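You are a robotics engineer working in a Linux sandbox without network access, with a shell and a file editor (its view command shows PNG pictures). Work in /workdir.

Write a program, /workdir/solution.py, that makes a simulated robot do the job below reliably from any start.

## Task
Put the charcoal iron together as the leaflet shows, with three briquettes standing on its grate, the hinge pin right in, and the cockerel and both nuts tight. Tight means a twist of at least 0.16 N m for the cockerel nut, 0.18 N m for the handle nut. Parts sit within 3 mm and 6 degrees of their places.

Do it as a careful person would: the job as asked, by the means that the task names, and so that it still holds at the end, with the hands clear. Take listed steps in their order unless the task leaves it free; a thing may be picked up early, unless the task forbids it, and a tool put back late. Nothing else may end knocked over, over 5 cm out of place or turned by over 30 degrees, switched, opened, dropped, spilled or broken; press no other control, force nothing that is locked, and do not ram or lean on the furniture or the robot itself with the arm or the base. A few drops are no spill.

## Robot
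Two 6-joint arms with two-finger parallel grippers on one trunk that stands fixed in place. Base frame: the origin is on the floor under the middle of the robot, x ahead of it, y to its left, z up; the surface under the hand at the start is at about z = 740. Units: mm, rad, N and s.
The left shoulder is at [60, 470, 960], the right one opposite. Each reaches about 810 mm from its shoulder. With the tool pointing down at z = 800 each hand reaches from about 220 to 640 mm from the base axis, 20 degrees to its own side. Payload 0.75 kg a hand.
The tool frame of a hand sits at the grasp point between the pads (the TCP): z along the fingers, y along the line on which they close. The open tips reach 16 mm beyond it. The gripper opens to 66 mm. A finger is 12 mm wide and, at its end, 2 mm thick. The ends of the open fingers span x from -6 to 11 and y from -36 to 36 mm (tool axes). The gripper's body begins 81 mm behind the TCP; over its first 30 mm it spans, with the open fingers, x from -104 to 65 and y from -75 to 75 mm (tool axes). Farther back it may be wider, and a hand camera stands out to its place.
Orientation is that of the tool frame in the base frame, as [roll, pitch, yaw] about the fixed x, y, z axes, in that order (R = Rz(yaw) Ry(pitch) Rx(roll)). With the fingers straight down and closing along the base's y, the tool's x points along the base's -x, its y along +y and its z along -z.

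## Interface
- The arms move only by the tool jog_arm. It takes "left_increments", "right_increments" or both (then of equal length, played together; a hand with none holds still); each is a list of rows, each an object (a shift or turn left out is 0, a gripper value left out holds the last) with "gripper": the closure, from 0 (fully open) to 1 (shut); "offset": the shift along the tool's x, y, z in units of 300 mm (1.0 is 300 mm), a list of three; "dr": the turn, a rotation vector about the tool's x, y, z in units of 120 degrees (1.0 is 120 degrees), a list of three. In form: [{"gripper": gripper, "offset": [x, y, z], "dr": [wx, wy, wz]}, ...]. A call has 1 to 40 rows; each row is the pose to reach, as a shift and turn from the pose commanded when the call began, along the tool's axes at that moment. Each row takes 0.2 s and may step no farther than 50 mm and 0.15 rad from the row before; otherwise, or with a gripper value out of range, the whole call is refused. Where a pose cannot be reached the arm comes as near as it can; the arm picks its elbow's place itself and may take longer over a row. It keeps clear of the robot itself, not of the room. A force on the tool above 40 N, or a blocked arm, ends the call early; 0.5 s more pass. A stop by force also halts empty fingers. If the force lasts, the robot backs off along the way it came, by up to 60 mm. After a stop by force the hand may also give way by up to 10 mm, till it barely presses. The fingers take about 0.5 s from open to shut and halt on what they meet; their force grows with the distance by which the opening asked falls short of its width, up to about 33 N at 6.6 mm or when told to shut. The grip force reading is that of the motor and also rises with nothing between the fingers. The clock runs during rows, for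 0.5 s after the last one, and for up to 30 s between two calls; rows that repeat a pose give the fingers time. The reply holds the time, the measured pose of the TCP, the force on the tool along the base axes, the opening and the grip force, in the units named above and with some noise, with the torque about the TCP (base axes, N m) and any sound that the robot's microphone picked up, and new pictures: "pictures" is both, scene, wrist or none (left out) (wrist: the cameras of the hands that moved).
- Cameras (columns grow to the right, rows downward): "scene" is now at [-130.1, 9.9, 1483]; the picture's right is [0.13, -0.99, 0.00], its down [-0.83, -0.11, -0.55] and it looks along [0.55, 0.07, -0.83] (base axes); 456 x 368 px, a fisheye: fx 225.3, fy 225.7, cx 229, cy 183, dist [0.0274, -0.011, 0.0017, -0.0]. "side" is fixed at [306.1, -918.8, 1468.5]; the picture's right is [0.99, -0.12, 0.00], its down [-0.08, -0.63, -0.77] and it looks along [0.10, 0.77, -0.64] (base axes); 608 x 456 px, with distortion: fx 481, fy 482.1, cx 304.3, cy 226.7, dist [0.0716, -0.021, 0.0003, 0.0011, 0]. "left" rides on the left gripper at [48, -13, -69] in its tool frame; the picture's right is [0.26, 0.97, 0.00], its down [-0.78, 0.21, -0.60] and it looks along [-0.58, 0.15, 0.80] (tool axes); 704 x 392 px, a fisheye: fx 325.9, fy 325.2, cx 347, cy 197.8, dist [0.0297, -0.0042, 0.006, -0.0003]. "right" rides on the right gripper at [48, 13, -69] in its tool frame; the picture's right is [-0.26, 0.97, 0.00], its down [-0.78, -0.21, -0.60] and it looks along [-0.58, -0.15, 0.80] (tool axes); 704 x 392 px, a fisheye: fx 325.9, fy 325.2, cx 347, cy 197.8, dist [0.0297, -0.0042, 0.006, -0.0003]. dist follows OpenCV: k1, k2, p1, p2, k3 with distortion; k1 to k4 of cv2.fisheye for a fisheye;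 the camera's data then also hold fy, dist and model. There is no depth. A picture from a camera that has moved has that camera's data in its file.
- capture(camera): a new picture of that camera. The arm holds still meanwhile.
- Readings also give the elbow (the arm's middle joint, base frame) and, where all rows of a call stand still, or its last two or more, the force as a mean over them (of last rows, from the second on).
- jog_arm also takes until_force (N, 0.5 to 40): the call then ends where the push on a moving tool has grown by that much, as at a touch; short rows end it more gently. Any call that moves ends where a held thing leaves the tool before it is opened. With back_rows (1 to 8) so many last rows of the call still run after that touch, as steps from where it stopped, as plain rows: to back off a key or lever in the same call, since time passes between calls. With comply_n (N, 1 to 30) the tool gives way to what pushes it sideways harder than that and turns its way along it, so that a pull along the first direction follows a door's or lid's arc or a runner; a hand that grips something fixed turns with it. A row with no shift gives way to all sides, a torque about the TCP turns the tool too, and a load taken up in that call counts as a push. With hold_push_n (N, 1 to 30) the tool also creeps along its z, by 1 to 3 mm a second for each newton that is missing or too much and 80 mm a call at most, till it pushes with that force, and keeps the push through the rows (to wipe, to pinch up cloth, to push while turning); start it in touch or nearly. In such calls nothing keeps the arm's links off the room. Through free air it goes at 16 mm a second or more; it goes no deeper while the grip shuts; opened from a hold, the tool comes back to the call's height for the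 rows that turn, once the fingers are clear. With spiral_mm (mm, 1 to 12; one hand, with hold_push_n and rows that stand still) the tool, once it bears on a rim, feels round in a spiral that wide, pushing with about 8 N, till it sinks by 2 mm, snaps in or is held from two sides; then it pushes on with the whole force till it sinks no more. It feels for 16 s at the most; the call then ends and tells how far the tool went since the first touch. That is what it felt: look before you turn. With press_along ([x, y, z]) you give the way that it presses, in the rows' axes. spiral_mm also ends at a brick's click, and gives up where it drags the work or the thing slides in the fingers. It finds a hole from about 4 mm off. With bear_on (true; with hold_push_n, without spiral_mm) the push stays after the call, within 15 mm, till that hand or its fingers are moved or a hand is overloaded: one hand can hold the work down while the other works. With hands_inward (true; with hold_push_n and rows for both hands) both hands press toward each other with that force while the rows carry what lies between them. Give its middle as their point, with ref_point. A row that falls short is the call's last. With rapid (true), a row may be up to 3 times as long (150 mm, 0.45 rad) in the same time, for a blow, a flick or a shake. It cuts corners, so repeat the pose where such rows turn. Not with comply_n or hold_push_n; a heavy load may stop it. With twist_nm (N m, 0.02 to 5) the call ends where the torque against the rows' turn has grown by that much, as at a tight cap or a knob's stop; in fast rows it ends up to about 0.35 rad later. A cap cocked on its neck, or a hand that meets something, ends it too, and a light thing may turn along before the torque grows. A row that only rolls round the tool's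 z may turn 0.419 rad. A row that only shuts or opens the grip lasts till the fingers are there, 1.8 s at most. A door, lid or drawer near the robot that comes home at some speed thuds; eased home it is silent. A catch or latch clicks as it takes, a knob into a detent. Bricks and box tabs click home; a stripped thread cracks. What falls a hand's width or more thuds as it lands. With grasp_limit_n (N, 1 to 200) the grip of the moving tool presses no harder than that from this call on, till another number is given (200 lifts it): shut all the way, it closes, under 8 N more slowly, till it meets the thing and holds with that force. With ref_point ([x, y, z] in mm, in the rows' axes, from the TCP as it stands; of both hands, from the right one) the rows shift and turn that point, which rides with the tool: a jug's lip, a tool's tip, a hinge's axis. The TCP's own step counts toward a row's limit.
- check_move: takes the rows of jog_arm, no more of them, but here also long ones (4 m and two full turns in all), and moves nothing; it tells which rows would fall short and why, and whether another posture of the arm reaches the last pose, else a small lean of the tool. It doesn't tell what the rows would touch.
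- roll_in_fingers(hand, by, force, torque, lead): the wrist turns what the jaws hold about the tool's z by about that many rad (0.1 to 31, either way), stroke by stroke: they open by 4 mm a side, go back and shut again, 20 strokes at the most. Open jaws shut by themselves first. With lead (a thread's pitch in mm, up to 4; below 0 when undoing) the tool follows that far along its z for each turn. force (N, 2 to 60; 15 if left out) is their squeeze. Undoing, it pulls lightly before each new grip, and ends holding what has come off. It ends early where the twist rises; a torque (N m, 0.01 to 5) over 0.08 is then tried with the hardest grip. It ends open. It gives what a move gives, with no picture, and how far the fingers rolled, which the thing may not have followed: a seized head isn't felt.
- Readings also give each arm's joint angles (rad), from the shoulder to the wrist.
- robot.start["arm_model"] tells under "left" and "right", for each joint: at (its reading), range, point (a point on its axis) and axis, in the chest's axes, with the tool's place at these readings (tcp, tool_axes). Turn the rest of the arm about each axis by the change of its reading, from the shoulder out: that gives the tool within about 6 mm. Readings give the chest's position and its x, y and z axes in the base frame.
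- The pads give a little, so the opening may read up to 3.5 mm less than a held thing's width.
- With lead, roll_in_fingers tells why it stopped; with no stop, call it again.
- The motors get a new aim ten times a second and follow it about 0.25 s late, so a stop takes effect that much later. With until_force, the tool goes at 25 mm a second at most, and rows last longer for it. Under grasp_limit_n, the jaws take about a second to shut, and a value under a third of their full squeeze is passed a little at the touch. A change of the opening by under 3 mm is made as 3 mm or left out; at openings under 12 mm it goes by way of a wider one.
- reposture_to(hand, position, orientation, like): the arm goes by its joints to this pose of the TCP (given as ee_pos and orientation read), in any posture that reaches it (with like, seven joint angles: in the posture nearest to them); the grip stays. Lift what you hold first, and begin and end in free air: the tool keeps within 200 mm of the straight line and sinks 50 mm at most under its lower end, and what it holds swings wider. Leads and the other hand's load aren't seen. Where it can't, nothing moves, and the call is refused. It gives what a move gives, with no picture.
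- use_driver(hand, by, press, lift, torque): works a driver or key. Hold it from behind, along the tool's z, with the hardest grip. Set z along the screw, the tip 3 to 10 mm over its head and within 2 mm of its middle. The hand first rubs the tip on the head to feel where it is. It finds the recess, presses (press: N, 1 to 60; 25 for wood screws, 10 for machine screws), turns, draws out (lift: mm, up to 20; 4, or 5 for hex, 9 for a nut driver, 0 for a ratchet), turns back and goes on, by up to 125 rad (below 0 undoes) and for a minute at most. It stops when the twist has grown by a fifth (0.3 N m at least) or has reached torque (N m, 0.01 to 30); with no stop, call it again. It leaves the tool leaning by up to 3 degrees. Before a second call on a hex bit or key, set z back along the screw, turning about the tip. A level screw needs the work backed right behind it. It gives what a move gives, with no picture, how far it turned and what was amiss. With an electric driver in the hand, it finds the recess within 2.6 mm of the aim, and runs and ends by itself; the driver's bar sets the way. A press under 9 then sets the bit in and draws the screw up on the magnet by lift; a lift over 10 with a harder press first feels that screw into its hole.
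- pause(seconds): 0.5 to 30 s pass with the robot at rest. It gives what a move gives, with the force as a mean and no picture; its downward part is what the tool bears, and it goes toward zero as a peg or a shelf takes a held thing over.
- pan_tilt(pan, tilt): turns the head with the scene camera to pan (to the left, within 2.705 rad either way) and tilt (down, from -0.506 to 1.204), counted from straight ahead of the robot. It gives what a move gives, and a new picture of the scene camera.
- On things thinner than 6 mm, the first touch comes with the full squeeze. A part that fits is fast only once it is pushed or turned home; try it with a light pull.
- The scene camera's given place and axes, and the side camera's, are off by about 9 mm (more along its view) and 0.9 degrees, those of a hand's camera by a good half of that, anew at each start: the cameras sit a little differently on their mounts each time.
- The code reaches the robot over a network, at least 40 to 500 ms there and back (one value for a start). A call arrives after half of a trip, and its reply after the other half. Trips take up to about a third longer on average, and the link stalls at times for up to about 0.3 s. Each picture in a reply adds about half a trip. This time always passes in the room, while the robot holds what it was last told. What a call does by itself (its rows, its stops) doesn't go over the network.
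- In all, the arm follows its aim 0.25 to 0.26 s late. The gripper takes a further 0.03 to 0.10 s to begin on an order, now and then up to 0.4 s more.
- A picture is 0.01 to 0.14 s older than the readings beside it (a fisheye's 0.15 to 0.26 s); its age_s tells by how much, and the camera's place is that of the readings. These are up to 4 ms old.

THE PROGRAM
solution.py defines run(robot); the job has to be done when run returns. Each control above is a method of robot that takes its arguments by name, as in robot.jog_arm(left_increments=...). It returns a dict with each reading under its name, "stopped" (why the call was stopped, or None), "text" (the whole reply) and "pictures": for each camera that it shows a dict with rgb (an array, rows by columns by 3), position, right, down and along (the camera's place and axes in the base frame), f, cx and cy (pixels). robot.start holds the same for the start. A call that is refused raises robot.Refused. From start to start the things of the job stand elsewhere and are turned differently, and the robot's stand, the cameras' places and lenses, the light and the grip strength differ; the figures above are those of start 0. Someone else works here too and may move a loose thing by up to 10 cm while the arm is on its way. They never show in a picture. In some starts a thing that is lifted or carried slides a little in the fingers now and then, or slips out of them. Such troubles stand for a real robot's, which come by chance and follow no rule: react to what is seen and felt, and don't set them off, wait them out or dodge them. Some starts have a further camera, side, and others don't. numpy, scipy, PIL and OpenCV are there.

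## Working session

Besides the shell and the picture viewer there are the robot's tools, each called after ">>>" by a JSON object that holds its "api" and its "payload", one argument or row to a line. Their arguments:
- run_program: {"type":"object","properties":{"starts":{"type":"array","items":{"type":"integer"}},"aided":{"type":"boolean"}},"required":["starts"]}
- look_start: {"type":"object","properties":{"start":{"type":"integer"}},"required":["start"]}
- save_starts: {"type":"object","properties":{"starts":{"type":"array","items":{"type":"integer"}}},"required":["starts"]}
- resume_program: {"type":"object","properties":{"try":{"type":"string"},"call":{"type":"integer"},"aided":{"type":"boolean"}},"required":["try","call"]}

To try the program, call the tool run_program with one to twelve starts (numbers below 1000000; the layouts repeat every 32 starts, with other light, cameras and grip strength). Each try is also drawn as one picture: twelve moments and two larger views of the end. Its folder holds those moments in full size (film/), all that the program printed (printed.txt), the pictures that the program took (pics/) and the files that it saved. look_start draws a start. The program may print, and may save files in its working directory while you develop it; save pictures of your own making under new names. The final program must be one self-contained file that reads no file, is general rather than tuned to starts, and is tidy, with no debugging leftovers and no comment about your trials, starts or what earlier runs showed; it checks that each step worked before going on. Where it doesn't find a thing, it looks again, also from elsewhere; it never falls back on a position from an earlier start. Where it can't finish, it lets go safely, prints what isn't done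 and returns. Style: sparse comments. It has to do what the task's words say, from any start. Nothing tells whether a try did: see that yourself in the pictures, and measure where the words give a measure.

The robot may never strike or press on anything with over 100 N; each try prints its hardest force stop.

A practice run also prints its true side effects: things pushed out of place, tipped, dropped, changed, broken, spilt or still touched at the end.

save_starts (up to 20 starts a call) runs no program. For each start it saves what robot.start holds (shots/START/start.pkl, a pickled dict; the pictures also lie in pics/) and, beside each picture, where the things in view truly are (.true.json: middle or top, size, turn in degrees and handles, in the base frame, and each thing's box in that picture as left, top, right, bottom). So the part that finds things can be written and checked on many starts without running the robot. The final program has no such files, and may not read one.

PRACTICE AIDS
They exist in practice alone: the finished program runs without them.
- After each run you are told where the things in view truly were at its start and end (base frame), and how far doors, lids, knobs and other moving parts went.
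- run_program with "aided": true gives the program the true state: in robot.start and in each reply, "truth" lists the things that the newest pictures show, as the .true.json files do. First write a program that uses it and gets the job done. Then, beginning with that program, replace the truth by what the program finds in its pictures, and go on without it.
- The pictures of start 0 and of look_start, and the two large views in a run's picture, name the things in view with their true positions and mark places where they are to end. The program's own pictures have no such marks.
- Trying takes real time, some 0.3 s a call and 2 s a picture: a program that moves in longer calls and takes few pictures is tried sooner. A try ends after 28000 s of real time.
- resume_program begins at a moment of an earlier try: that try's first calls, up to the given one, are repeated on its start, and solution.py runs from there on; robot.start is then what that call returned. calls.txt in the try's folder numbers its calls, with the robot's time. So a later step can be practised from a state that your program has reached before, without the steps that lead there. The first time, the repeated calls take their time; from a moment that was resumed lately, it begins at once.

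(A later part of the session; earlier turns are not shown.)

```bash
cd /workdir && cat dry.py why.py mk.sh ed.py
```

```text
# dry run of the planning with perfect sensing: python3 dry.py layouts [seed]
exec(open('/workdir/lib.py').read())
rng=np.random.default_rng(int(sys.argv[2]) if len(sys.argv)>2 else 0)
class Fake:
    class Refused(Exception): pass
    def __init__(s,start): s.start=start;s.T={h:rpose(start,h) for h in('left','right')};s.gap={'left':66,'right':66};s.t=0;s.n=0;s.pics=0
    def reply(s):
        r=dict(stopped=None,text='',pictures={},time=s.t);s.n+=1
        for h,T in s.T.items(): r.update({h+'_ee_pos':T[:3,3],h+'_orientation':Rotation.from_matrix(T[:3,:3]).as_euler('xyz'),h+'_finger_gap':s.gap[h],h+'_wrist_force':[0,0,0],h+'_ft_torque':[0,0,0]})
        return r
    def jog_arm(s,pictures='none',**k):
        h='left' if 'left_increments' in k else 'right';rows=k[h+'_increments'];assert len(rows)<=40
        M=twist(np.array([np.r_[np.array(r.get('offset',[0,0,0]))*300,np.array(r.get('dr',[0,0,0]))*120*DEG] for r in rows]))
        d=untwist(inv(np.concatenate([[np.eye(4)],M[:-1]]))@M)
        roll=abs(d[:,:5]).max()<1e-6
        if norm(d[:,:3],axis=1).max()>50 or norm(d[:,3:],axis=1).max()>(.419 if roll else .15): raise s.Refused('row too long')
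        T=s.T[h]@M;sl=inverse(1 if h=='right' else -1,T)[1]
        if sl.min()<-.03 and s.n>3: print('   LIMIT',h,sl.min().round(2),STEPS[len(w.fitted)].kind.name)
        s.T[h]=T[-1];s.t+=.2*len(rows)+.8;s.pics+=pictures!='none'
        if 'gripper' in rows[-1]: s.gap[h]=66*(1-rows[-1]['gripper'])
        return s.reply()
    def reposture_to(s,hand,position,orientation,like):
        s.T[hand]=frame(position,Rotation.from_euler('xyz',orientation).as_matrix());return s.reply()
Arm.lags=lambda s,q:(0*np.asarray(q),0*np.asarray(q))
Arm.tune=lambda s:None
class Quit(Exception): pass
class Dry(Job):
    def recover(s):
        super().recover();s.nt=getattr(s,'nt',0)+1
        if s.nt>2: raise Quit
    def first_survey(s): s.park(s.arms[1]);s.stoop(s.arms[0])
    def look(s,arm,*a,**k): return True
    def sight(s,fit,only=True): return 1
    def close(s,arm,kind,grip): arm.grip(0);arm.gap=arm.robot.gap[arm.name]=grip.width
    def bear(s,arm,aim,*a): s.glide(arm,aim,4);return 0
    def start_thread(s,fit): s.glide(fit.arm,fit.aim(4));fit.arm.roll(2*WIND);fit.wind(fit.arm.wrist)
    def tighten(s,fit): s.attach(fit);fit.tight=True;fit.arm.grip(30);s.rise(fit.arm,40)
    def gauge(s,*a): return 0
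    def match(s,*a,**k): pass
    def drag(s,body,move):
        super().drag(body,move);body.local=body.local@frame(FOOTING)@shift(*rng.normal(0,4,2))@turn(Z,rng.normal(0,3))@frame(-FOOTING)
        if s.lidded() is None: pass
def TRACE(w,what,*a):
    if what=='plan': LOG.append(f"{a[0].kind.name[:5]}:"+(' '.join(f"{l.arm.name[0]}{angle((l.pose@l.grip.T)[:3,2],-Z):.0f}" for l in a[1]) if a[1] else 'NONE'))
    if what=='dragged': LOG.append('D%d,%d,%d'%(*carry(a[0].pose,FOOTING)[:2],heading(a[0].pose[:,0])));CNT['drag']+=1
    if what=='bear': pass
_sd=Hands.set_down
def sd(s,thing,link): CNT['put '+thing.kind.name]+=1;_sd(s,thing,link)
Hands.set_down=sd
def build(st):
    start=pickle.load(open(f'/workdir/shots/{st}/start.pkl','rb'));w=Dry(Fake(start));w.gone=[]
    K={v:k for k in KINDS for n,v in TN.items() if k.name==n};K.update({'parts board':BOARD,'shield rest':STAND})
    tr={}
    for f in glob.glob(f'/workdir/shots/{st}/pics/*.true.json'):
        j=json.load(open(f));j=j if isinstance(j,list) else j.get('things',j)
    for x in TR[st]:
        k=K.get(x['name'])
        if k is None: continue
        c=np.array(x['centre']);yaw=x['yaw'];lying=x['tilt']>45
        if k is PIN:
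            R=turn(Z,yaw+90)@turn(Y,90);w.add(BOARD,shift(*c[:2],TABLE)@turn(Z,yaw+90)@shift(-41,70),0,0)
        elif k is SHUTTER: R=turn(Z,yaw+180)
        elif k is COCKEREL: R=turn(Z,yaw+177)@turn(X,rng.choice([-1,1])*x['tilt'])
        elif lying: R=turn(Z,yaw)@turn(X,90)
        else: R=turn(Z,yaw+30*(k is BRIQUETTE))
        if k is SHIELD: w.add(STAND,shift(*c[:2],TABLE)@turn(Z,yaw),0,0)
        P=carry(R,k.shape.corners);mid=(P.min(0)+P.max(0))/2 if k is COCKEREL and lying else carry(R,k.shape.centre)
        T=frame(np.r_[c[:2]-mid[:2],x['foot_top_z'][0]-P[:,2].min()])@R
        w.add(k,T,0,0)
    for k in [k for f in FAMILIES for k in f]:
        while len(w.all(k))<k.count:
            free=[t for t in w.all(BOARD)];pass
            t=w.add(k,shift(500,-400,TABLE),0,0);sp=w.spots(t)[0];t.local=sp[rng.choice(np.flatnonzero((sp[:,1,3]<-400)&(sp[:,0,3]>450)))]
    P=np.concatenate([carry(t.pose,t.shape.corners) for t in w.things]);front=min(P[:,0].min()-10,290);left=min(max(P[:,1].max()+15,545),745);right=min(left-1285,P[:,1].min()-15)
    x,y,_=GRID.transpose(2,0,1);w.inland=np.uint8(np.clip(np.min([x-front,y-right,left-y],0),0,255));w.bounds=np.array([(0,right-20,TABLE),(900,left+20,2000)])
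    far=max(carry(t.pose,t.shape.corners)[:,0].max() for t in w.things if abs(t.centre[1])<230)
    w.add(LEAFLET,shift(max(far+25,690),0,TABLE),0,0)
    return w
_p=print
def print(*a,**k):
    if a[0]=='Trying again:': LOG.append('!!'+str(a[1]))
    else: _p(*a,**k)
FRONT={};PINYAW=SHYAW=0
if __name__=='__main__':
  for st in map(int,sys.argv[1].split(',')):
    LOG=[];CNT=Counter();t0=time.time();w=build(st)
    r=w.arms[0].robot
    try: ok=w.work()
    except Quit: ok=False
    if not ok:
        w.setbacks=None
        for a in w.arms: a.robot=None
        w.pending=None;w.failures=Counter();dump(w,f'dw/{st}.pkl')
    print(st,'OK' if ok else f'FAIL at {len(w.fitted)}',f'sim{r.t:.0f} calls{r.n} cpu{time.time()-t0:.0f}',dict(CNT),w.gone or '',flush=True)
    if not ok or len(sys.argv)>3: print('   ',' | '.join(LOG))
exec(open('/workdir/lib.py').read())
ims=[]
for a in sys.argv[1].split(','):
    st,_,name=a.partition(':');w=load(f'dw/{st}.pkl');step=STEPS[len(w.fitted)];body=w.all(BODY)[0];print(st,'body',carry(body.pose,FOOTING).round(),heading(body.pose[:,0]).round(),[a.held and a.held.kind.name for a in w.arms])
    k=next(k for k in KINDS if k.name.startswith(name)) if name else step.kind;step=next(s for s in STEPS[len(w.fitted):] if s.kind is k)
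    for t in w.all(k):
        if t.parent is None: why(w,t,top=4)
    goal=body.pose@step.seat
    if not name: why(w,t,goal,body.pose@step.way@inv(goal),top=3)
    print('  spots',len(w.spots(t)[0]));ims.append(topview(w,[(P,(255,0,255)) for P in w.reserved[-1:]]))
pack(ims)
#!/bin/bash
cd /workdir; cat src/*.py devtail.py > solution.py; echo "STOP_AT,STOP_HELD=${1:-99},${2:-0}" >> solution.py; python3 -c "
exec(open('solution.py').read())" && echo built
def sub(f,a,b,n=1):
    f=f if '.' in f else [x for x in __import__('glob').glob('/workdir/src/*.py') if x.split('/')[-1][0]==f][0]
    s=open(f).read();assert s.count(a)>=1,(f,a);open(f,'w').write(s.replace(a,b) if n==0 else s.replace(a,b,n))
def cut(f,a,b,new):
    f=f if '.' in f else [x for x in __import__('glob').glob('/workdir/src/*.py') if x.split('/')[-1][0]==f][0]
    s=open(f).read();i=s.index(a);j=s.index(b,i+1) if b else len(s);open(f,'w').write(s[:i]+new+s[j:])
```

```bash
cd /workdir && cat src/a_geom.py src/b_shape.py src/c_parts.py
```

```text
"""Assembles the charcoal iron with two arms, guided by the cameras on the hands.

The parts' edges are fitted in the pictures, and one Kalman filter follows the parts' poses together with
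the errors of the arms' joints and camera mounts. Lengths are in mm, poses are 4 x 4 matrices.
"""
import copy
from collections import Counter
from contextlib import suppress
from functools import lru_cache
from itertools import islice
from types import SimpleNamespace

import cv2
import numpy as np
from scipy.ndimage import minimum_filter, uniform_filter
from scipy.spatial import ConvexHull
from scipy.spatial.transform import Rotation

DEG = np.pi / 180
X, Y, Z = np.eye(3)
TABLE = 740.0
norm = np.linalg.norm


class Trouble(Exception):
    """A step did not work."""


# Geometry

def unit(v):
    return v / (norm(v, axis=-1, keepdims=True) + 1e-12)


def frame(p=(0, 0, 0), R=None):
    T = np.zeros(np.shape(p)[:-1] + (4, 4)) + np.eye(4)
    T[..., :3, 3] = p
    if R is not None:
        T[..., :3, :3] = R
    return T


def shift(x=0.0, y=0.0, z=0.0):
    return frame(np.stack(np.broadcast_arrays(x, y, z), -1))


def skew(v):
    return np.array([[0, -v[2], v[1]], [v[2], 0, -v[0]], [-v[1], v[0], 0]])


def turn(axis, degrees):
    a = np.asarray(degrees)[..., None, None] * DEG
    K = skew(axis)
    return frame(np.zeros(a.shape[:-2] + (3,)), np.eye(3) + np.sin(a) * K + (1 - np.cos(a)) * (K @ K))


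def twist(v):
    return frame(v[..., :3], Rotation.from_rotvec(v[..., 3:]).as_matrix())


def untwist(T):
    return np.concatenate([T[..., :3, 3], Rotation.from_matrix(T[..., :3, :3]).as_rotvec()], -1)


def inv(T):
    R = np.swapaxes(T[..., :3, :3], -1, -2)
    return frame(-(R @ T[..., :3, 3:])[..., 0], R)


def carry(T, P):
    P = np.asarray(P)
    return P @ np.swapaxes(T[..., :3, :3], -1, -2) + (T[..., None, :3, 3] if P.ndim > 1 else T[..., :3, 3])


def adjoint(T):
    R = T[:3, :3]
    return np.block([[R, skew(T[:3, 3]) @ R], [np.zeros((3, 3)), R]])


def heading(v):
    return np.arctan2(v[..., 1], v[..., 0]) / DEG


def wrap(degrees):
    return (degrees + 180) % 360 - 180


def angle(a, b):
    return np.arccos(np.clip((unit(a) * unit(b)).sum(-1), -1, 1)) / DEG


def blend(A, B, t):
    return A @ twist(untwist(inv(A) @ B) * np.asarray(t)[..., None])


def spread(mm, degrees):
    return np.diag(np.r_[np.broadcast_to(mm, 3), np.broadcast_to(degrees, 3) * DEG] ** 2)


def mesh(*ranges):
    return [a.ravel() for a in np.meshgrid(*ranges, indexing="ij")]


# Shapes

class Piece:
    """A stack of outlines (counter-clockwise about the stacking direction) joined by facets."""

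    def __init__(self, rings, tone, solid=True, drawn=True):
        r = np.array(rings, float)
        nxt = np.roll(r, -1, 1)
        side = unit(np.cross(nxt[1:] - r[:-1], r[1:] - nxt[:-1]))
        cap = unit(np.cross(r - r[:, :1], nxt - r[:, :1]).sum(1))
        faces = np.concatenate([np.broadcast_to(-cap[0], side[:1].shape), side,
                                np.broadcast_to(cap[-1], side[:1].shape)])
        around = np.stack([r, nxt, faces[:-1], faces[1:]], 2).reshape(-1, 4, 3)
        along = np.stack([r[:-1], r[1:], np.roll(side, 1, 1), side], 2).reshape(-1, 4, 3)
        self.edges = np.concatenate([around, along])
        if callable(drawn):
            self.edges = self.edges[drawn(self.edges[:, :2].mean(1))]
        elif not drawn:
            self.edges = self.edges[:0]
        self.sharp = (self.edges[:, 2] * self.edges[:, 3]).sum(1) < 0.78
        self.points = r.reshape(-1, 3) if solid else None
        self.tone = tone

    def moved(self, T):
        self.edges = np.concatenate([carry(T, self.edges[:, :2]), self.edges[:, 2:] @ T[:3, :3].T], 1)
        if self.points is not None:
            self.points = carry(T, self.points)
        return self


def prism(outline, z0, z1, tone, **options):
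    return Piece([[(x, y, z) for x, y in outline] for z in (z0, z1)], tone, **options)


def box(xs, ys, zs, tone, **options):
    (a, b), (c, d) = sorted(xs), sorted(ys)
    return prism([(a, c), (b, c), (b, d), (a, d)], *zs, tone, **options)


def circle(radius, n=20, x=0.0, y=0.0):
    a = np.arange(n) * 2 * np.pi / n
    return np.c_[x + radius * np.cos(a), y + radius * np.sin(a)]


def lathe(profile, tone, n=20, x=0.0, y=0.0, **options):
    return Piece([np.c_[circle(r, n, x, y), np.full(n, z)] for r, z in profile], tone, **options)


def mark(outline, z, tone, closed=True):
    """A line on a face that looks along +z, such as a hole's rim."""
    piece = prism(outline, z - 1, z, tone, solid=False)
    n = len(outline)
    piece.edges = piece.edges[n:2 * n - (not closed)]
    piece.edges[:, 2] = Z
    piece.sharp = np.ones(len(piece.edges), bool)
    return piece


class Shape:
    def __init__(self, pieces):
        self.edges = np.concatenate([p.edges for p in pieces])
        self.sharp = np.concatenate([p.sharp for p in pieces])
        self.tone = np.concatenate([np.full(len(p.edges), p.tone) for p in pieces])
        self.hulls = [ConvexHull(p.points) for p in pieces if p.points is not None]
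        planes = [np.unique(h.equations.round(4), axis=0) for h in self.hulls]
        self.planes = np.concatenate(planes).astype(np.float32)
        self.first = np.cumsum([0] + [len(p) for p in planes[:-1]])
        self.corners = np.concatenate([h.points[h.vertices] for h in self.hulls])
        self.centre = (self.corners.min(0) + self.corners.max(0)) / 2
        self.half = np.ptp(self.corners, axis=0) / 2
        self.radius = norm(self.corners - self.centre, axis=1).max()

    @lru_cache(None)
    def skin(self, pitch):
        """Points all over the surface, about pitch apart."""
        points = [self.corners]
        for hull in self.hulls:
            for a, b, c in hull.points[hull.simplices]:
                n = int(1.5 * max(norm(b - a), norm(c - b), norm(a - c)) / pitch) + 1
                i, j = np.tril_indices(n + 1)
                points.append(a + np.outer(i / n, b - a) + np.outer(j / n, c - b))
        points = np.concatenate(points)
        points = points[self.depth(points) > -0.5]
        points = points[np.argsort(-norm(points - self.centre, axis=1))]
        return points[np.unique(np.round(points / pitch), axis=0, return_index=True)[1]]

    def depth(self, P):
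        """Roughly the distance of points from the shape, negative inside."""
        d = np.float32(P) @ self.planes[:, :3].T + self.planes[:, 3]
        return np.maximum.reduceat(d, self.first, axis=1).min(1)

    def distance(self, P):
        """The least distance of each set of points from the shape, a lower bound where it is large."""
        d = (abs(P - self.centre) - self.half).max(-1)
        near = d < 24
        if near.any():
            d[near] = np.maximum(d[near], self.depth(P[near]))
        return d.min(-1)

    def hides(self, eye, P, grow=-0.25, reach=1.0):
        """Whether the shape lies between the eye and each point."""
        ray = P - eye
        t = np.clip(ray @ (self.centre - eye) / (ray * ray).sum(1), 0, reach)
        near = norm(eye + ray * t[:, None] - self.centre, axis=1) < self.radius + max(grow, 0)
        out = np.zeros(len(P), bool)
        if near.any():
            rate = np.float32(ray[near]) @ self.planes[:, :3].T
            rate[rate == 0] = 1e-9
            t = np.float32(grow - self.planes[:, :3] @ eye - self.planes[:, 3]) / rate
            enter = np.maximum.reduceat(np.where(rate < 0, t, 0), self.first, axis=1)
            leave = np.minimum.reduceat(np.where(rate > 0, t, reach), self.first, axis=1)
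            out[near] = (np.maximum(enter, 0) < np.minimum(leave, reach)).any(1)
        return out

    def seen_edges(self, eye, pitch):
        """Points on the edges that show from the eye, about pitch (rad) apart."""
        a, b, n1, n2 = self.edges.transpose(1, 0, 2)
        sight = eye - (a + b) / 2
        f1, f2 = (n1 * sight).sum(1) > 0, (n2 * sight).sum(1) > 0
        use = np.flatnonzero((f1 != f2) | (self.sharp & f1))
        seen = norm(np.cross(b - a, unit(sight)), axis=1) / norm(sight, axis=1)
        ends = np.cumsum(seen[use]) / pitch
        at = np.arange(0.5, ends[-1], 1.0) if len(use) else np.zeros(0)
        k = np.searchsorted(ends, at)
        e = use[k]
        t = 1 - (ends[k] - at) * pitch / seen[e]
        P = a[e] + (b - a)[e] * t[:, None]
        out = unit(np.cross((b - a)[e], P - eye))
        out *= np.where((out * (n1 + n2)[e]).sum(1) < 0, -1, 1)[:, None]
        keep = ~self.hides(eye, P)
        beyond = P + out * norm(P - eye, axis=1)[:, None] * 0.005
        rim = (f1 != f2)[e] & ~self.hides(eye, beyond, 0, 9)
        return SimpleNamespace(P=P[keep], out=out[keep], rim=rim[keep], tone=self.tone[e][keep])


# The parts. The iron's frame has its origin under the rear wall, x toward the nose and z up.

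IRON, STEEL, BRASS, RED, WOOD, BARE, BORE = range(7)
STATIONS = np.array([0, 24.8, 63.7, 104.2, 134.7, 164.7, 195.3, 220])
WIDTHS = np.array([43.8, 49.8, 53.7, 52.8, 47.7, 36.7, 19.3, 1.3])
SOLE, FLOOR, RIM, WALL, DECK, LID = 7.8, 11.8, 78.2, 4.0, 166.7, 2.8
BAYS = np.array([29.7, 77.6, 125.4])
HINGE_X, HINGE_Z, LUG = -12.9, 86.5, 41.7
FRONT_STUD, FRONT_TOP = 189.0, 92.4
STUDS, STUD_TOP = (30.0, 140.0), 102.3
SHORT, LONG = 20.0, 38.0
BIRD = np.array([
    (3.2, 14.8), (4.4, 20.4), (16.2, 29.6), (14.6, 37.2), (18.9, 36.2), (14.9, 44.9), (19.6, 43.0), (17.2, 49.0),
    (11.1, 51.2), (5.6, 45.5), (3.6, 36.7), (-1.4, 33.6), (-7.0, 37.5), (-9.1, 44.1), (-10.0, 52.9), (-15.2, 53.8),
    (-19.1, 51.8), (-18.4, 48.0), (-22.4, 45.6), (-17.7, 44.1), (-17.6, 40.9), (-15.7, 39.1), (-15.8, 30.5),
    (-12.3, 23.3), (-5.7, 18.9), (-4.7, 13.9)])
BOTH = (-1, 1)


def half_width(x):
    return np.interp(x, STATIONS, WIDTHS)


def mirrored(x, w):
    return np.r_[np.c_[x, -np.array(w)], np.c_[x, w][::-1]]


def wall_piece(a, b, side, z, **options):
    u, v = half_width([a, b])
    outline = np.array([(a, u - WALL), (b, v - WALL), (b, v), (a, u)]) * [1, side]
    return prism(outline[::side], z, RIM, IRON, **options)


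def body_shape():
    def top(middle):
        return middle[:, 2] > RIM - 1

    outline = mirrored(STATIONS, WIDTHS)
    nose = np.r_[DECK, STATIONS[6:]]
    pieces = [prism(outline, SOLE, RIM - 5, IRON, solid=False, drawn=lambda middle: middle[:, 2] < RIM - 12),
              prism(outline, 0, SOLE, STEEL, drawn=False),
              prism(mirrored(nose, half_width(nose)), SOLE, RIM, IRON, drawn=top),
              box((0, WALL), (-WIDTHS[0], WIDTHS[0]), (SOLE, RIM), IRON, drawn=top),
              lathe([(2.8, RIM), (2.8, FRONT_TOP)], STEEL, 12, FRONT_STUD),
              box((-7.2, 0), (-17, 17), (9.5, 16.5), IRON),
              mark(circle(11, 16, 34.5), 0, IRON).moved(turn(Y, -90))]
    notches = 21 + 20.96 * np.arange(7)
    for s in BOTH:
        pieces += [box((-21.6, 0), (s * 34.2, s * LUG), (65, 95), IRON),
                   box((-7.2, 0), (s * 17, s * 26), (9.5, 46.4), IRON)]
        pieces += [mark(circle(3.65, 12, HINGE_X, s * HINGE_Z), y, IRON).moved(turn(X, 90 * s)) for y in (-34.2, LUG)]
        pieces += [wall_piece(a, b, s, SOLE, drawn=False) for a, b in zip(STATIONS, np.r_[STATIONS[1:5], DECK])]
        pieces += [wall_piece(a, b, s, RIM - 5, solid=False, drawn=top)
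                   for a, b in zip(np.r_[WALL, notches + 6], np.r_[notches - 6, DECK])]
    return Shape(pieces)


def lid_shape():
    return Shape([prism(mirrored(STATIONS, WIDTHS), 0, LID, IRON),
                  box((-21, 0), (-32.8, 32.8), (0, 15.5), IRON),
                  box((65.8, 107.7), (-7.7, 7.7), (LID, 16.5), IRON),
                  mark(circle(4.4, 12, FRONT_STUD + 0.3), LID, IRON),
                  *(lathe([(2.8, LID), (2.8, STUD_TOP)], STEEL, 12, x) for x in STUDS),
                  *(mark(circle(3.5, 12, -13.1, s * 7.8), 32.8, IRON).moved(turn(X, 90 * s)) for s in BOTH)])


def grate_shape():
    outline = mirrored([0.7, 19.1, 58.4, 99, 129.7, 160], [39, 44.1, 48.2, 47.3, 42.1, 29.6])
    slots = np.add.outer(BAYS, [-11.9, 0, 11.9]).ravel()
    return Shape([prism(outline, 5.9, 9.5, IRON), prism(outline * [0.9, 0.8] + [8, 0], 0, 5.9, IRON, drawn=False),
                  *(box((x - 1.8, x + 1.8), (-12.6, 12.6), (9.5, top), IRON)
                    for x, top in ((5.2, 15.3), (53.4, 56), (101.7, 56), (149.9, 15.3))),
                  *(box((3.5, 151.5), (s * 22.1, s * 23.8), (9.5, 13.3), IRON) for s in BOTH),
                  *(mark(mirrored([x - 2.6, x + 2.6], [19.3, 19.3]), 9.5, IRON) for x in slots)])


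def briquette_shape():
    return Shape([lathe([(19, 0), (19, 44)], IRON, 6), mark(circle(4.5, 12), 44, IRON)])


def shutter_shape():
    return Shape([prism(mirrored([0, 2.6, 46], [18.2, 20.8, 20.8]), 0, 2.6, BRASS),
                  box((34.3, 45.6), (-8.8, 8.8), (2.6, 12.5), BRASS)])


def pin_shape():
    return Shape([lathe([(6, 0), (8, 2), (8, 16)], BRASS), lathe([(2.45, 16), (2.45, 99), (1.2, 104)], STEEL, 12)])


def cockerel_shape():
    lobes = [0, 1, 24, 25], [1, 2, 11, 22, 23, 24], [2, 3, 5, 7, 8, 9, 10, 11], [11, 12, 13, 21, 22], \
        [13, 14, 15, 16, 17, 19, 21]
    bird = [prism(BIRD, -3.5, 3.5, BRASS, solid=False)] + [prism(BIRD[i], -3.5, 3.5, BRASS, drawn=False) for i in lobes]
    return Shape([*(piece.moved(turn(X, 90)) for piece in bird),
                  lathe([(12.5, 0), (12.5, 4.4), (10.8, 9.5), (6.8, 14.9)], BRASS),
                  mark(circle(4), 0, BRASS).moved(turn(X, 180))])


def sleeve_shape(length):
    return Shape([lathe([(8.1, 0), (8.1, length)], STEEL), mark(circle(3.45), length, STEEL),
                  mark(circle(3.45), 0, STEEL).moved(turn(X, 180))])


def shield_shape():
    a = np.linspace(0, np.pi / 2, 6)
    corner = np.c_[55.7 + 18.3 * np.cos(a), 8.7 + 18.3 * np.sin(a)]
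    half = np.r_[corner, corner[::-1] * [-1, 1]]
    return Shape([prism(np.r_[half, -half], 0, 2, BRASS), *(mark(circle(3.6, 12, s * 55), 2, BRASS) for s in BOTH)])


def handle_shape():
    grip = lathe([(11.6 - 2.2 * u * u, 39.5 * u) for u in np.linspace(-1, 1, 7)], RED)
    return Shape([grip.moved(shift(z=11.5) @ turn(Y, 90)),
                  *(box((s * 39.5, s * 72), (-11.5, 11.5), (0, 23), RED) for s in BOTH),
                  *(mark(circle(4.4, 12, s * 55.4), 23, RED) for s in BOTH)])


def nut_shape():
    return Shape([lathe([(7.7, 0), (7.7, 5.8)], BRASS), lathe([(12.95, 5.8), (12.95, 13.4), (11.95, 14.8)], BRASS),
                  mark(circle(3), 14.8, BRASS)])


def board_shape():
    return Shape([box((-80, 80), (-125, 125), (0, 8), WOOD), box((15.5, 73.5), (10.2, 30.2), (8, 23.7), WOOD),
                  box((65.8, 76.6), (-79, -61.2), (8, 16.1), WOOD),
                  *(lathe([(2.7, 8), (2.7, 17.3)], WOOD, 8, -55, y) for y in range(-100, 101, 50))])


def stand_shape():
    return Shape([box((-50, 50), (-35, 35), (0, 6), WOOD),
                  *(box((s * 26, s * 34), (t * 27.5, t * 35), (6, 19), WOOD) for s in BOTH for t in BOTH)])


def leaflet_shape():
    side = [(0, 0), (200, 0), (129, 265), (122, 268), (-3, 3)]
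    return Shape([prism(side, -207, 207, STEEL, drawn=False).moved(turn(X, 90))])


@lru_cache(None)
def finger_shape(gap):
    side = np.array([(8.4, 16), (19.7, -39.5), (26.8, -46.7), (28.8, -52.9), (28.4, -59.6), (26.8, -65.4),
                     (24, -81), (-26, -81), (-20.6, -39.5), (-1.5, 16)])
    inner = gap / 2 + 0.09 * (16 - side[:, 1])
    outer = gap / 2 + np.where(side[:, 1] > 0, 1.9, 25.3 + 0.32 * (-39.5 - side[:, 1]))
    pieces = []
    for s in BOTH:
        rings = np.array([np.c_[side[:, 0], s * y, side[:, 1]] for y in (inner, outer)])[::s]
        pieces += [Piece(rings, IRON, solid=False, drawn=lambda middle: middle[:, 2] > -64),
                   Piece(rings[:, [0, 1, 8, 9]], IRON, drawn=False), Piece(rings[:, 1:9], IRON, drawn=False)]
    return Shape(pieces)


@lru_cache(None)
def palm_shape(side):
    bracket = prism([(-106, -150), (-26, -160), (-26, -81), (-50, -81), (-106, -92)], -24, 24, IRON).moved(turn(X, 90))
    return Shape([box((-26, 26), (-76, 76), (-125, -81), IRON), box((-35, 35), (-35, 35), (-215, -125), IRON), bracket,
                  box((36, 64), (0, side * 26), (-92, -60), IRON)])


PLATFORM = Shape([box((-400, 182), (-640, 640), (TABLE, 835), IRON),
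                  *(lathe([(80, 835), (80, 1000)], IRON, 12, 60, s * 470) for s in BOTH)])
```

```bash
cd /workdir && cat src/g_kinds.py src/h_shop.py
```

```text
# How the parts lie and how they are held

class Grip:
    """The tool's pose T in a part's frame. Only a final grip suits the assembly; the others serve to move the part."""

    def __init__(self, T, width, final=True, cost=0.0, pads=PAD):
        self.T, self.width, self.final, self.cost, self.pads = T, width, final, cost, pads
        self.opening, self.release = min(round(width) + 10, OPEN), round(width) + 5


def pinch(point, width, pitches, depths=(10,), across=0, final=None, flips=(0, 180), axial=False, cost=0.0):
    """Grips that close along a part's y axis, turned by across, and are pitched about that line.

    The point lies so deep in the fingers, whose tips are at 16. The pitches in final suit the assembly.
    """
    pads = [shift(0 if axial else 3.4, 0, depth) for depth in depths]
    return [Grip(frame(point) @ turn(Z, across) @ turn(Y, pitch) @ DOWN @ turn(Z, flip) @ inv(P), width,
                 final is None or pitch in final, cost + 0.15 * (P[2, 3] - depths[0]), P)
            for pitch in pitches for flip in flips for P in pads]


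def spins(step, over=False):
    return [turn(X, flip) @ turn(Z, yaw) for flip in (0, 180)[:1 + over] for yaw in range(0, 360, step)]


def wall_grips():
    leans = range(-45, 46, 15)
    grips = [pinch((WALL / 2, 0, RIM - 9), WALL, leans, (7,), 90)]
    for s in BOTH:
        grips.append(pinch((-12, s * 38, 87), 7.5, leans, (7,), cost=0.2))
        for x in (31.5, 73.5, 115.5, 149):
            slope = heading(np.array([2, half_width(x + 1) - half_width(x - 1)]))
            grips.append(pinch((x, s * (half_width(x) - WALL / 2), RIM - 9), WALL, leans, (7,), s * slope))
    return grips


def sleeve_kind(name, length):
    return Kind(name, sleeve_shape(length), STEEL, [(UPRIGHT, 1), (turn(X, 90), 180)], 2, spins(15, True),
                [pinch((0, 0, length - 9), 16.2, (0, 15, 30, 45), final=(0, 15)),
                 pinch((0, 0, length - 9), 16.2, (45, 60, 90), (13,), final=())])


UPRIGHT = np.eye(4)
LEANS = (0, -15, 15, -30, 30, -42, 42)
BODY = Kind("body", body_shape(), IRON, [(UPRIGHT, 360)], grips=wall_grips())
COVER = Kind("lid", lid_shape(), IRON, [(UPRIGHT, 360)], grips=[pinch((72.5, 0, 12), 17.8, [0], [12], flips=[180])], weight=0.6)
LUMP = Grip(shift(z=RIM) @ COVER.grips[0].T, COVER.grips[0].width, pads=COVER.grips[0].pads)
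GRATE = Kind("grate", grate_shape(), IRON, [(UPRIGHT, 360)], grips=[
    pinch((77.5, 0, 46), 51.9, LEANS, (6,), 90), pinch((101.7, 0, 46), 25.2, LEANS, (6,), final=(), cost=1.5)], weight=0.35)
BRIQUETTE = Kind("briquette", briquette_shape(), IRON, [(UPRIGHT, 60), (turn(X, 90), 180)], 3, spins(60, True), [
    pinch((0, 0, 36), 32.9, (0, 15, 30, 45), (8,)), pinch((0, 0, 30), 38, (45, 90), (7,), 90, final=(), cost=1)], 15)
SHUTTER = Kind("shutter", shutter_shape(), BRASS, [(UPRIGHT, 360)], grips=[
    pinch((40, 0, 8.7), 17.6, (25, 35, 45), (12.8,)), pinch((40, 0, 8.7), 17.6, (0, -20, -40), (12.8,), final=()),
    pinch((23, 0, 1.3), 41.6, (0,), (15.2,), final=(), cost=2)])
PIN = Kind("hinge pin", pin_shape(), BRASS, [(turn(Y, 90), 360)], 1, spins(15), [
    pinch((0, 0, 4.5), 16, [90], (10.5, 12), flips=[180]), pinch((0, 0, 7), 16, (105, 120), (10.5, 12), flips=[180]),
    pinch((0, 0, 7.5), 16, (60, 90, 120), (10.5, 12), final=())])
COCKEREL = Kind("cockerel", cockerel_shape(), BRASS, [(UPRIGHT, 360), (turn(X, 100), 360), (turn(X, -100), 360)], grips=[
    pinch((0, 0, 33), 7, (0,), (12,), axial=True), pinch((0, 0, 30), 7, (-25, 25), final=()),
    pinch((1.3, 0, 33), 35.5, (-130, -100, -75, -60, -52, 52, 60, 75, 100, 130), (12, 14), 90, final=())])
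SHORT_SLEEVE, LONG_SLEEVE = sleeve_kind("short sleeve", SHORT), sleeve_kind("long sleeve", LONG)
SHIELD = Kind("shield", shield_shape(), BRASS, [(shift(z=18), 180), (UPRIGHT, 180)], 1, spins(180, True), [
    pinch((0, 0, 1), 54, (0, 15, 30, 42), (11, 15.3), final=(0, 15, 30))])
HANDLE = Kind("handle", handle_shape(), RED, [(UPRIGHT, 180)], 1, spins(180, True), [
    pinch((0, 0, 11.5), 23.2, (0, 15, 30, 42), (8, 10), final=(0, 15, 30))])
NUT = Kind("nut", nut_shape(), BRASS, [(UPRIGHT, 1)], 2, spins(15), [
    pinch((0, 0, 10), 25.9, (0,), (8.5,), flips=(0,), axial=True), pinch((0, 0, 10), 25.9, (15, 30, 42), final=())])
BOARD = Kind("board", board_shape(), WOOD, [(UPRIGHT, 360)])
STAND = Kind("stand", stand_shape(), WOOD, [(UPRIGHT, 180)])
LEAFLET = Kind("leaflet", leaflet_shape(), BARE, [])
FAMILIES = [[BODY, COVER, GRATE], [BOARD], [SHIELD], [BRIQUETTE], [HANDLE], [PIN, COCKEREL, SHUTTER, NUT],
            [SHORT_SLEEVE, LONG_SLEEVE]]
FIXED = (BOARD, STAND, LEAFLET)
DEBUG = False


class Step:
    """A step of the leaflet.

    The part begins to mate at entry mm from its seat along way_out, with its point tip, and is let go at drop mm.
    Each row of swerve is such a distance, a shift along the iron and a tilt across it. After each stride the hand checks
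    that the part has followed.
    """

    def __init__(self, kind, seat, entry, way_out=Z, drop=0.0, tip=(0, 0, 0), swerve=((0, 0, 0),), stride=10):
        self.kind, self.seat, self.entry, self.way_out, self.drop, self.tip = kind, seat, entry, way_out, drop, frame(tip)
        self.swerve, self.stride = np.transpose(swerve), stride
        self.way = np.array([self.pose(out) for out in np.linspace(drop, entry + 25, int(entry / 20) + 3)])

    @property
    def number(self):
        return STEPS.index(self)

    def pose(self, out):
        ahead, tilt = (np.interp(out, self.swerve[0], row) for row in self.swerve[1:])
        return frame(out * self.way_out + ahead * X) @ self.seat @ turn(Y, tilt)


def on_studs(kind, height, xs=STUDS, drop=0.0):
    return [Step(kind, shift(x, 0, RIM + height), STUD_TOP - height, drop=drop, stride=18 if len(xs) == 1 else 30) for x in xs]


STEPS = [Step(SHUTTER, shift(-0.4, 0, 16.5) @ turn(Y, -90), 30,
              swerve=[(5, 0, 0), (15, 1, 0), (25, 2.2, -3), (33, 2.2, -3), (42, -3, -3), (55, -9, -3)]),
         Step(GRATE, shift(5, 0, FLOOR), RIM - FLOOR - 5.9, tip=(80, 0, 6)),
         *(Step(BRIQUETTE, shift(5 + x, 0, FLOOR + 9.5) @ turn(Z, 30), 48, stride=20) for x in BAYS[::-1]),
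         Step(COVER, shift(z=RIM), 17, tip=(85, 0, 0)),
         Step(PIN, shift(HINGE_X, -LUG - 16, HINGE_Z) @ turn(X, -90), 88, -Y, tip=(0, 0, 100)),
         Step(COCKEREL, shift(FRONT_STUD, 0, RIM + LID), FRONT_TOP - RIM - LID),
         *on_studs(SHORT_SLEEVE, LID, drop=6), *on_studs(SHIELD, LID + SHORT, [np.mean(STUDS)], 10),
         *on_studs(LONG_SLEEVE, LID + SHORT + 2), *on_studs(HANDLE, LID + SHORT + 2 + LONG, [np.mean(STUDS)]),
         *on_studs(NUT, LID + SHORT + 2 + LONG + 23)]
COVER_STEP = [step.kind for step in STEPS].index(COVER)
ELBOW_ROOM = np.array([(-50, -170, 0), (30, -170, 0), (240, -50, 0), (240, 50, 0), (120, 80, 0), (-50, 70, 0)])
STROKES = {COCKEREL: (180, 28), NUT: (296, 0)}  # degrees a stroke, and how far the hand lifts to turn back
WIND = 148  # the wrist's roll at the end of a stroke
TWIST = 0.24  # N m


# Moving the hands among the things, and looking at them

def separation(a, A, pitch, b, B):
    """The gap between shape a at each of the poses A and shape b at B."""
    T = inv(B) @ A
    gap = b.distance(carry(T, a.centre[None])) - a.radius
    near = gap < 25
    if near.any():
        gap[near] = np.minimum(b.distance(carry(T[near], a.skin(pitch))), a.distance(carry(inv(T[near]), b.corners)))
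    return gap


class Shop(World):
    def __init__(self, robot):
        super().__init__(robot)
        self.parked, self.last_view, self.lost = set(), None, []

    def gaps(self, arm, tools, opening, load=None, skip=()):
        """The room that a hand and its load have at each pose, by obstacle; None is the table and the walls."""
        parts = [(finger_shape(round(opening)), tools, 5, 0), (palm_shape(arm.side), tools, 14, 3)]
        if load:
            parts.append((load.shape, tools @ load.local, 7, 0))
        obstacles = {t: (t.shape, t.pose) for t in self.things if t is not load and t not in skip}
        obstacles[PLATFORM] = PLATFORM, np.eye(4)
        gaps = {key: np.min([separation(a, A, pitch, *obstacle) - margin for a, A, pitch, margin in parts], 0)
                for key, obstacle in obstacles.items()}
        corners = np.concatenate([carry(A, a.corners) for a, A, *_ in parts], 1)
        gaps[None] = np.minimum(corners - self.bounds[0], self.bounds[1] - corners).min((1, 2))
        return gaps

    def room(self, arm, tools, opening, load=None, skip=()):
        return np.min(list(self.gaps(arm, tools, opening, load, skip).values()), 0)

    def route(self, arm, end, opening):
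        """The joints along a free way up, across and down."""
        def room(path):
            return self.room(arm, forward(arm.side, path), opening, arm.held).min()

        start, step = arm.goal, 32 if arm.held else 42
        ends = forward(arm.side, [start, end])
        first, last = np.minimum([room([start]), room([end])], 4) - 1
        best = -12, None
        for detour in ([], [PARKED]):
            for level in (0, 820, 860, 900, 950, 1000, 1060):
                lifts = np.maximum(level - ends[:, 2, 3], 0)
                raised = drawn_in(arm.side, shift(z=lifts) @ ends, arm.weight)
                raised = arm.solve(np.where(lifts[:, None, None] > 0, raised, ends))[0]
                a, b = (np.clip(q, arm.low + arm.offsets, HIGH + arm.offsets) if abs(q - p).max() < 1.5 else p
                        for q, p in zip(raised, (start, end)))
                corners = [a, *detour, b]
                up, down = arm.between(start, a, step, True), arm.between(b, end, step, True)
                across = np.concatenate([[a], *(arm.between(*leg, step) for leg in zip(corners, corners[1:]))])
                spare = min(room(up) - first, room(down) - last, room(across) - 15)
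                best = max(best, (spare, [*up, *across[1:], *down]), key=lambda option: option[0])
                if spare >= 0:
                    return best[1]
            if best[0] > -5:
                break
        if best[1] is None:
            raise Trouble("no free way for the hand")
        return best[1]

    def go(self, arm, T, opening=None, **options):
        arm.regain_step()
        arm.unlearn()
        arm.play(self.route(arm, arm.solve(T)[0], arm.gap if arm.held else max(arm.opening, opening or 0)), opening, **options)
        self.require_free(arm)

    def require_free(self, arm):
        if arm.halted:
            raise Trouble(f"the {arm.name} arm was halted: {arm.reply['stopped'] or 'out of reach'}")

    def park(self, arm):
        if arm not in self.parked:
            self.go(arm, forward(arm.side, PARKED))
            self.parked.add(arm)

    def stoop(self, arm):
        """An upper arm that leans back comes forward turned away from the wall and its shelf."""
        if arm.read[1] < min(arm.low[1] - 0.1, 0):
            arm.regain_step()
            corners = [arm.goal, np.r_[1.05, arm.goal[1:]], np.r_[1.05, PARKED[1:]]]
            arm.play(np.concatenate([arm.between(*leg, 35) for leg in zip(corners, corners[1:])]))

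    def travel(self, arm, T, opening=None):
        """Takes a hand to a pose for a look, with the other one out of the way."""
        self.park(self.arms[arm.side < 0])
        self.parked.discard(arm)
        self.go(arm, T, opening, rest=3, pictures="wrist")

    def snap(self, arm):
        if arm.name not in arm.reply["pictures"]:
            arm.play([arm.goal], rest=2, pictures="wrist")
        moved = abs(arm.read - arm.read_at_picture).sum()
        self.P[arm.slot, arm.slot] += np.eye(6) * (0.08 * DEG) ** 2 * (moved + 0.03)
        self.last_view = self.open_view(arm)
        arm.read_at_picture, arm.reply = arm.read, dict(arm.reply, pictures={})
        return self.last_view

    def look(self, arm, *wanted, only=False):
        """Updates all that shows in a new picture, and tells whether the wanted things are seen in it."""
        view = self.snap(arm)
        eye = self.camera(view)[:3, 3]
        for thing in sorted(self.things, key=lambda t: norm(t.centre - eye) / t.shape.radius):
            if not only and thing.kind is not LEAFLET and thing not in wanted and thing is not arm.held:
                fit = self.match(view, thing)
                plain = fit.share > 0.7 and fit.count > 70 and thing.parent is None
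                thing.misses = 0 if fit.good else thing.misses + plain
        seen = [self.spot(view, thing) for thing in wanted if thing is not arm.held]
        if arm.held:
            seen.append(self.spot(view, arm.held) or arm.held not in wanted)
        for thing in [t for t in self.things if t.misses > 1 and t.kind not in FIXED]:
            self.lose(thing)
        TRACE(self, 'look', view, wanted, seen)
        return all(seen)

    def spot(self, view, thing):
        """Fits a thing that matters now, also if it has shifted somewhat."""
        if thing.parent is view.arm:
            slight, wide = ((0.15, 0.05, 0.15), (0.1, 0.4, 0.1)), ((4, 0.5, 4), (2, 12, 2))
        else:
            slight, wide = ((0.2, 0.2, 0.05), (0.05, 0.05, 0.2)), ((7, 7, 0.3), (0.3, 0.3, 10))
        self.loosen(thing.root, *slight)
        before = self.remember()
        near = self.match(view, thing)
        if near.good and near.score > 0.6 and near.doubt < 8:
            return True
        after = self.remember()
        self.restore(before)
        self.loosen(thing.root, *wide)
        far = self.match(view, thing)
        if far.good and far.score > max(0.42, near.good * near.score + 0.09):
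            return True
        self.restore(after)
        return near.good and near.score > 0.38

    def lose(self, thing):
        TRACE(self, 'lost', thing)
        if isinstance(thing.parent, Arm):
            thing.parent.held = None
        self.lost.append(thing.centre)
        self.things.remove(thing)
        thing.parent, thing.local = None, shift(z=-1e4)

    def visible(self, view, T, thing):
        """How many pixels of a thing's outline a picture like this one would show from the tool pose T."""
        arm = view.arm
        back = inv(T @ arm.mount)
        others = [(t.shape, back @ (T @ t.local if t is arm.held else t.pose)) for t in self.things if t is not thing]
        others = [(s, U) for s, U in others if overlap(s, U, thing.shape, back @ thing.pose)]
        return 8 * view.edges_of(thing.shape, back @ thing.pose, others, 8).rim.sum()

    def outlooks(self, arm, point, distance, earlier=(), slant=0):
        """Free tool poses, best first, from which the camera sees a point at a slant, unlike the earlier pictures."""
        yaw, lean, toward, farther = mesh(np.arange(-180, 180, 20), [10, 24, 38], np.arange(0, 360, 45), [1, 1.3, 1.7])
        R = attitude(yaw, lean, toward)
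        camera = R @ arm.mount
        sight = camera[:, :3, :3] @ unit(np.array([0, -0.08, 1]))
        T = frame(point - (distance * farther)[:, None] * sight - camera[:, :3, 3], R[:, :3, :3])
        q, slack = arm.solve(T)
        cost = 4 * (1 - np.cos((angle(sight, -Z) - slant) * DEG)) + 1.5 * farther
        cost += 0.25 * norm(q - arm.joints, axis=1) + 0.01 / np.maximum(slack, 0.01)
        for view in earlier:
            cost += 0.6 * np.exp(-norm(q - view.read, axis=1) ** 2 / 0.5) * (view.arm is arm)
            cost += np.exp(-norm((T @ arm.mount - self.camera(view))[:, :3, 3], axis=1) / 60)
        order = [i for i in np.argsort(cost) if slack[i] > 0.1]
        for i in range(0, len(order), 40):
            batch = T[order[i:i + 40]]
            yield from batch[self.room(arm, batch, OPEN, arm.held) > 20]

    def glance(self, point, distance, views, arm=None):
        arm = arm or self.arms[int(point[1] < 0)]
        T = next(self.outlooks(arm, np.r_[point[:2], TABLE], distance, views), None)
        if T is not None:
            self.travel(arm, T, None if arm.held else OPEN)
            views.append(self.snap(arm))

    def missing(self):
        return [kind for family in FAMILIES for kind in family if len(self.all(kind)) < kind.count]

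    def survey(self, distance, aside=0):
        """Pictures of the whole table."""
        views = []
        for arm in self.arms:
            for x, y in ((340, 470), (600, 480), (620, 260), (360, 250), (340, 30), (540, -10), (470, 140)):
                self.glance(np.array([x + aside, -arm.side * (y + aside)]), distance, views, arm)
        return views

    def identify(self, views, patience=1):
        for family in FAMILIES:
            self.discover(family, views, patience)
        for shield in self.all(SHIELD):
            if shield.parent is None and shield.centre[2] > TABLE + 13 and not self.all(STAND):
                self.add(STAND, shift(*shield.centre[:2], TABLE) @ turn(Z, heading(shield.pose[:, 0])), (2, 2, 0.3), (0.2, 0.2, 2))
        TRACE(self, 'identify', views)

    def first_survey(self):
        self.park(self.arms[1])
        self.stoop(self.arms[0])
        views = self.survey(340)
        for family in FAMILIES[:2]:
            self.discover(family, views)
        self.map_room(views)
        self.identify(views)
        self.identify(views, 2)
        if self.missing():
            self.identify(views + self.survey(250, 40), 2)

    def recover_lost(self):
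        """Looks for the things that were not where they had been, first around there."""
        for point in self.lost:
            views = [self.last_view]
            for distance, dx, dy in ((280, 0, 0), (330, 0, 0), (250, 70, 70), (250, -70, -70), (250, 70, -70), (250, -70, 70)):
                if self.missing():
                    self.glance(point[:2] + [dx, dy], distance, views)
                    for thing in self.things:
                        if thing.kind is not LEAFLET:
                            self.match(views[-1], thing)
                    self.identify(views[-3:])
        self.lost = []

    def need(self, kind):
        """A loose thing of this kind."""
        for attempt in range(3):
            self.recover_lost()
            loose = [t for t in self.all(kind) if not isinstance(t.parent, Thing)]
            if loose:
                return min(loose, key=lambda t: (t.parent is None, norm(t.centre - [350, 0, TABLE])))
            if attempt < 2:
                self.identify(self.survey(300 - 70 * attempt, 60 * attempt - 30), 3)
        raise Trouble(f"the {kind.name} was not found")
```

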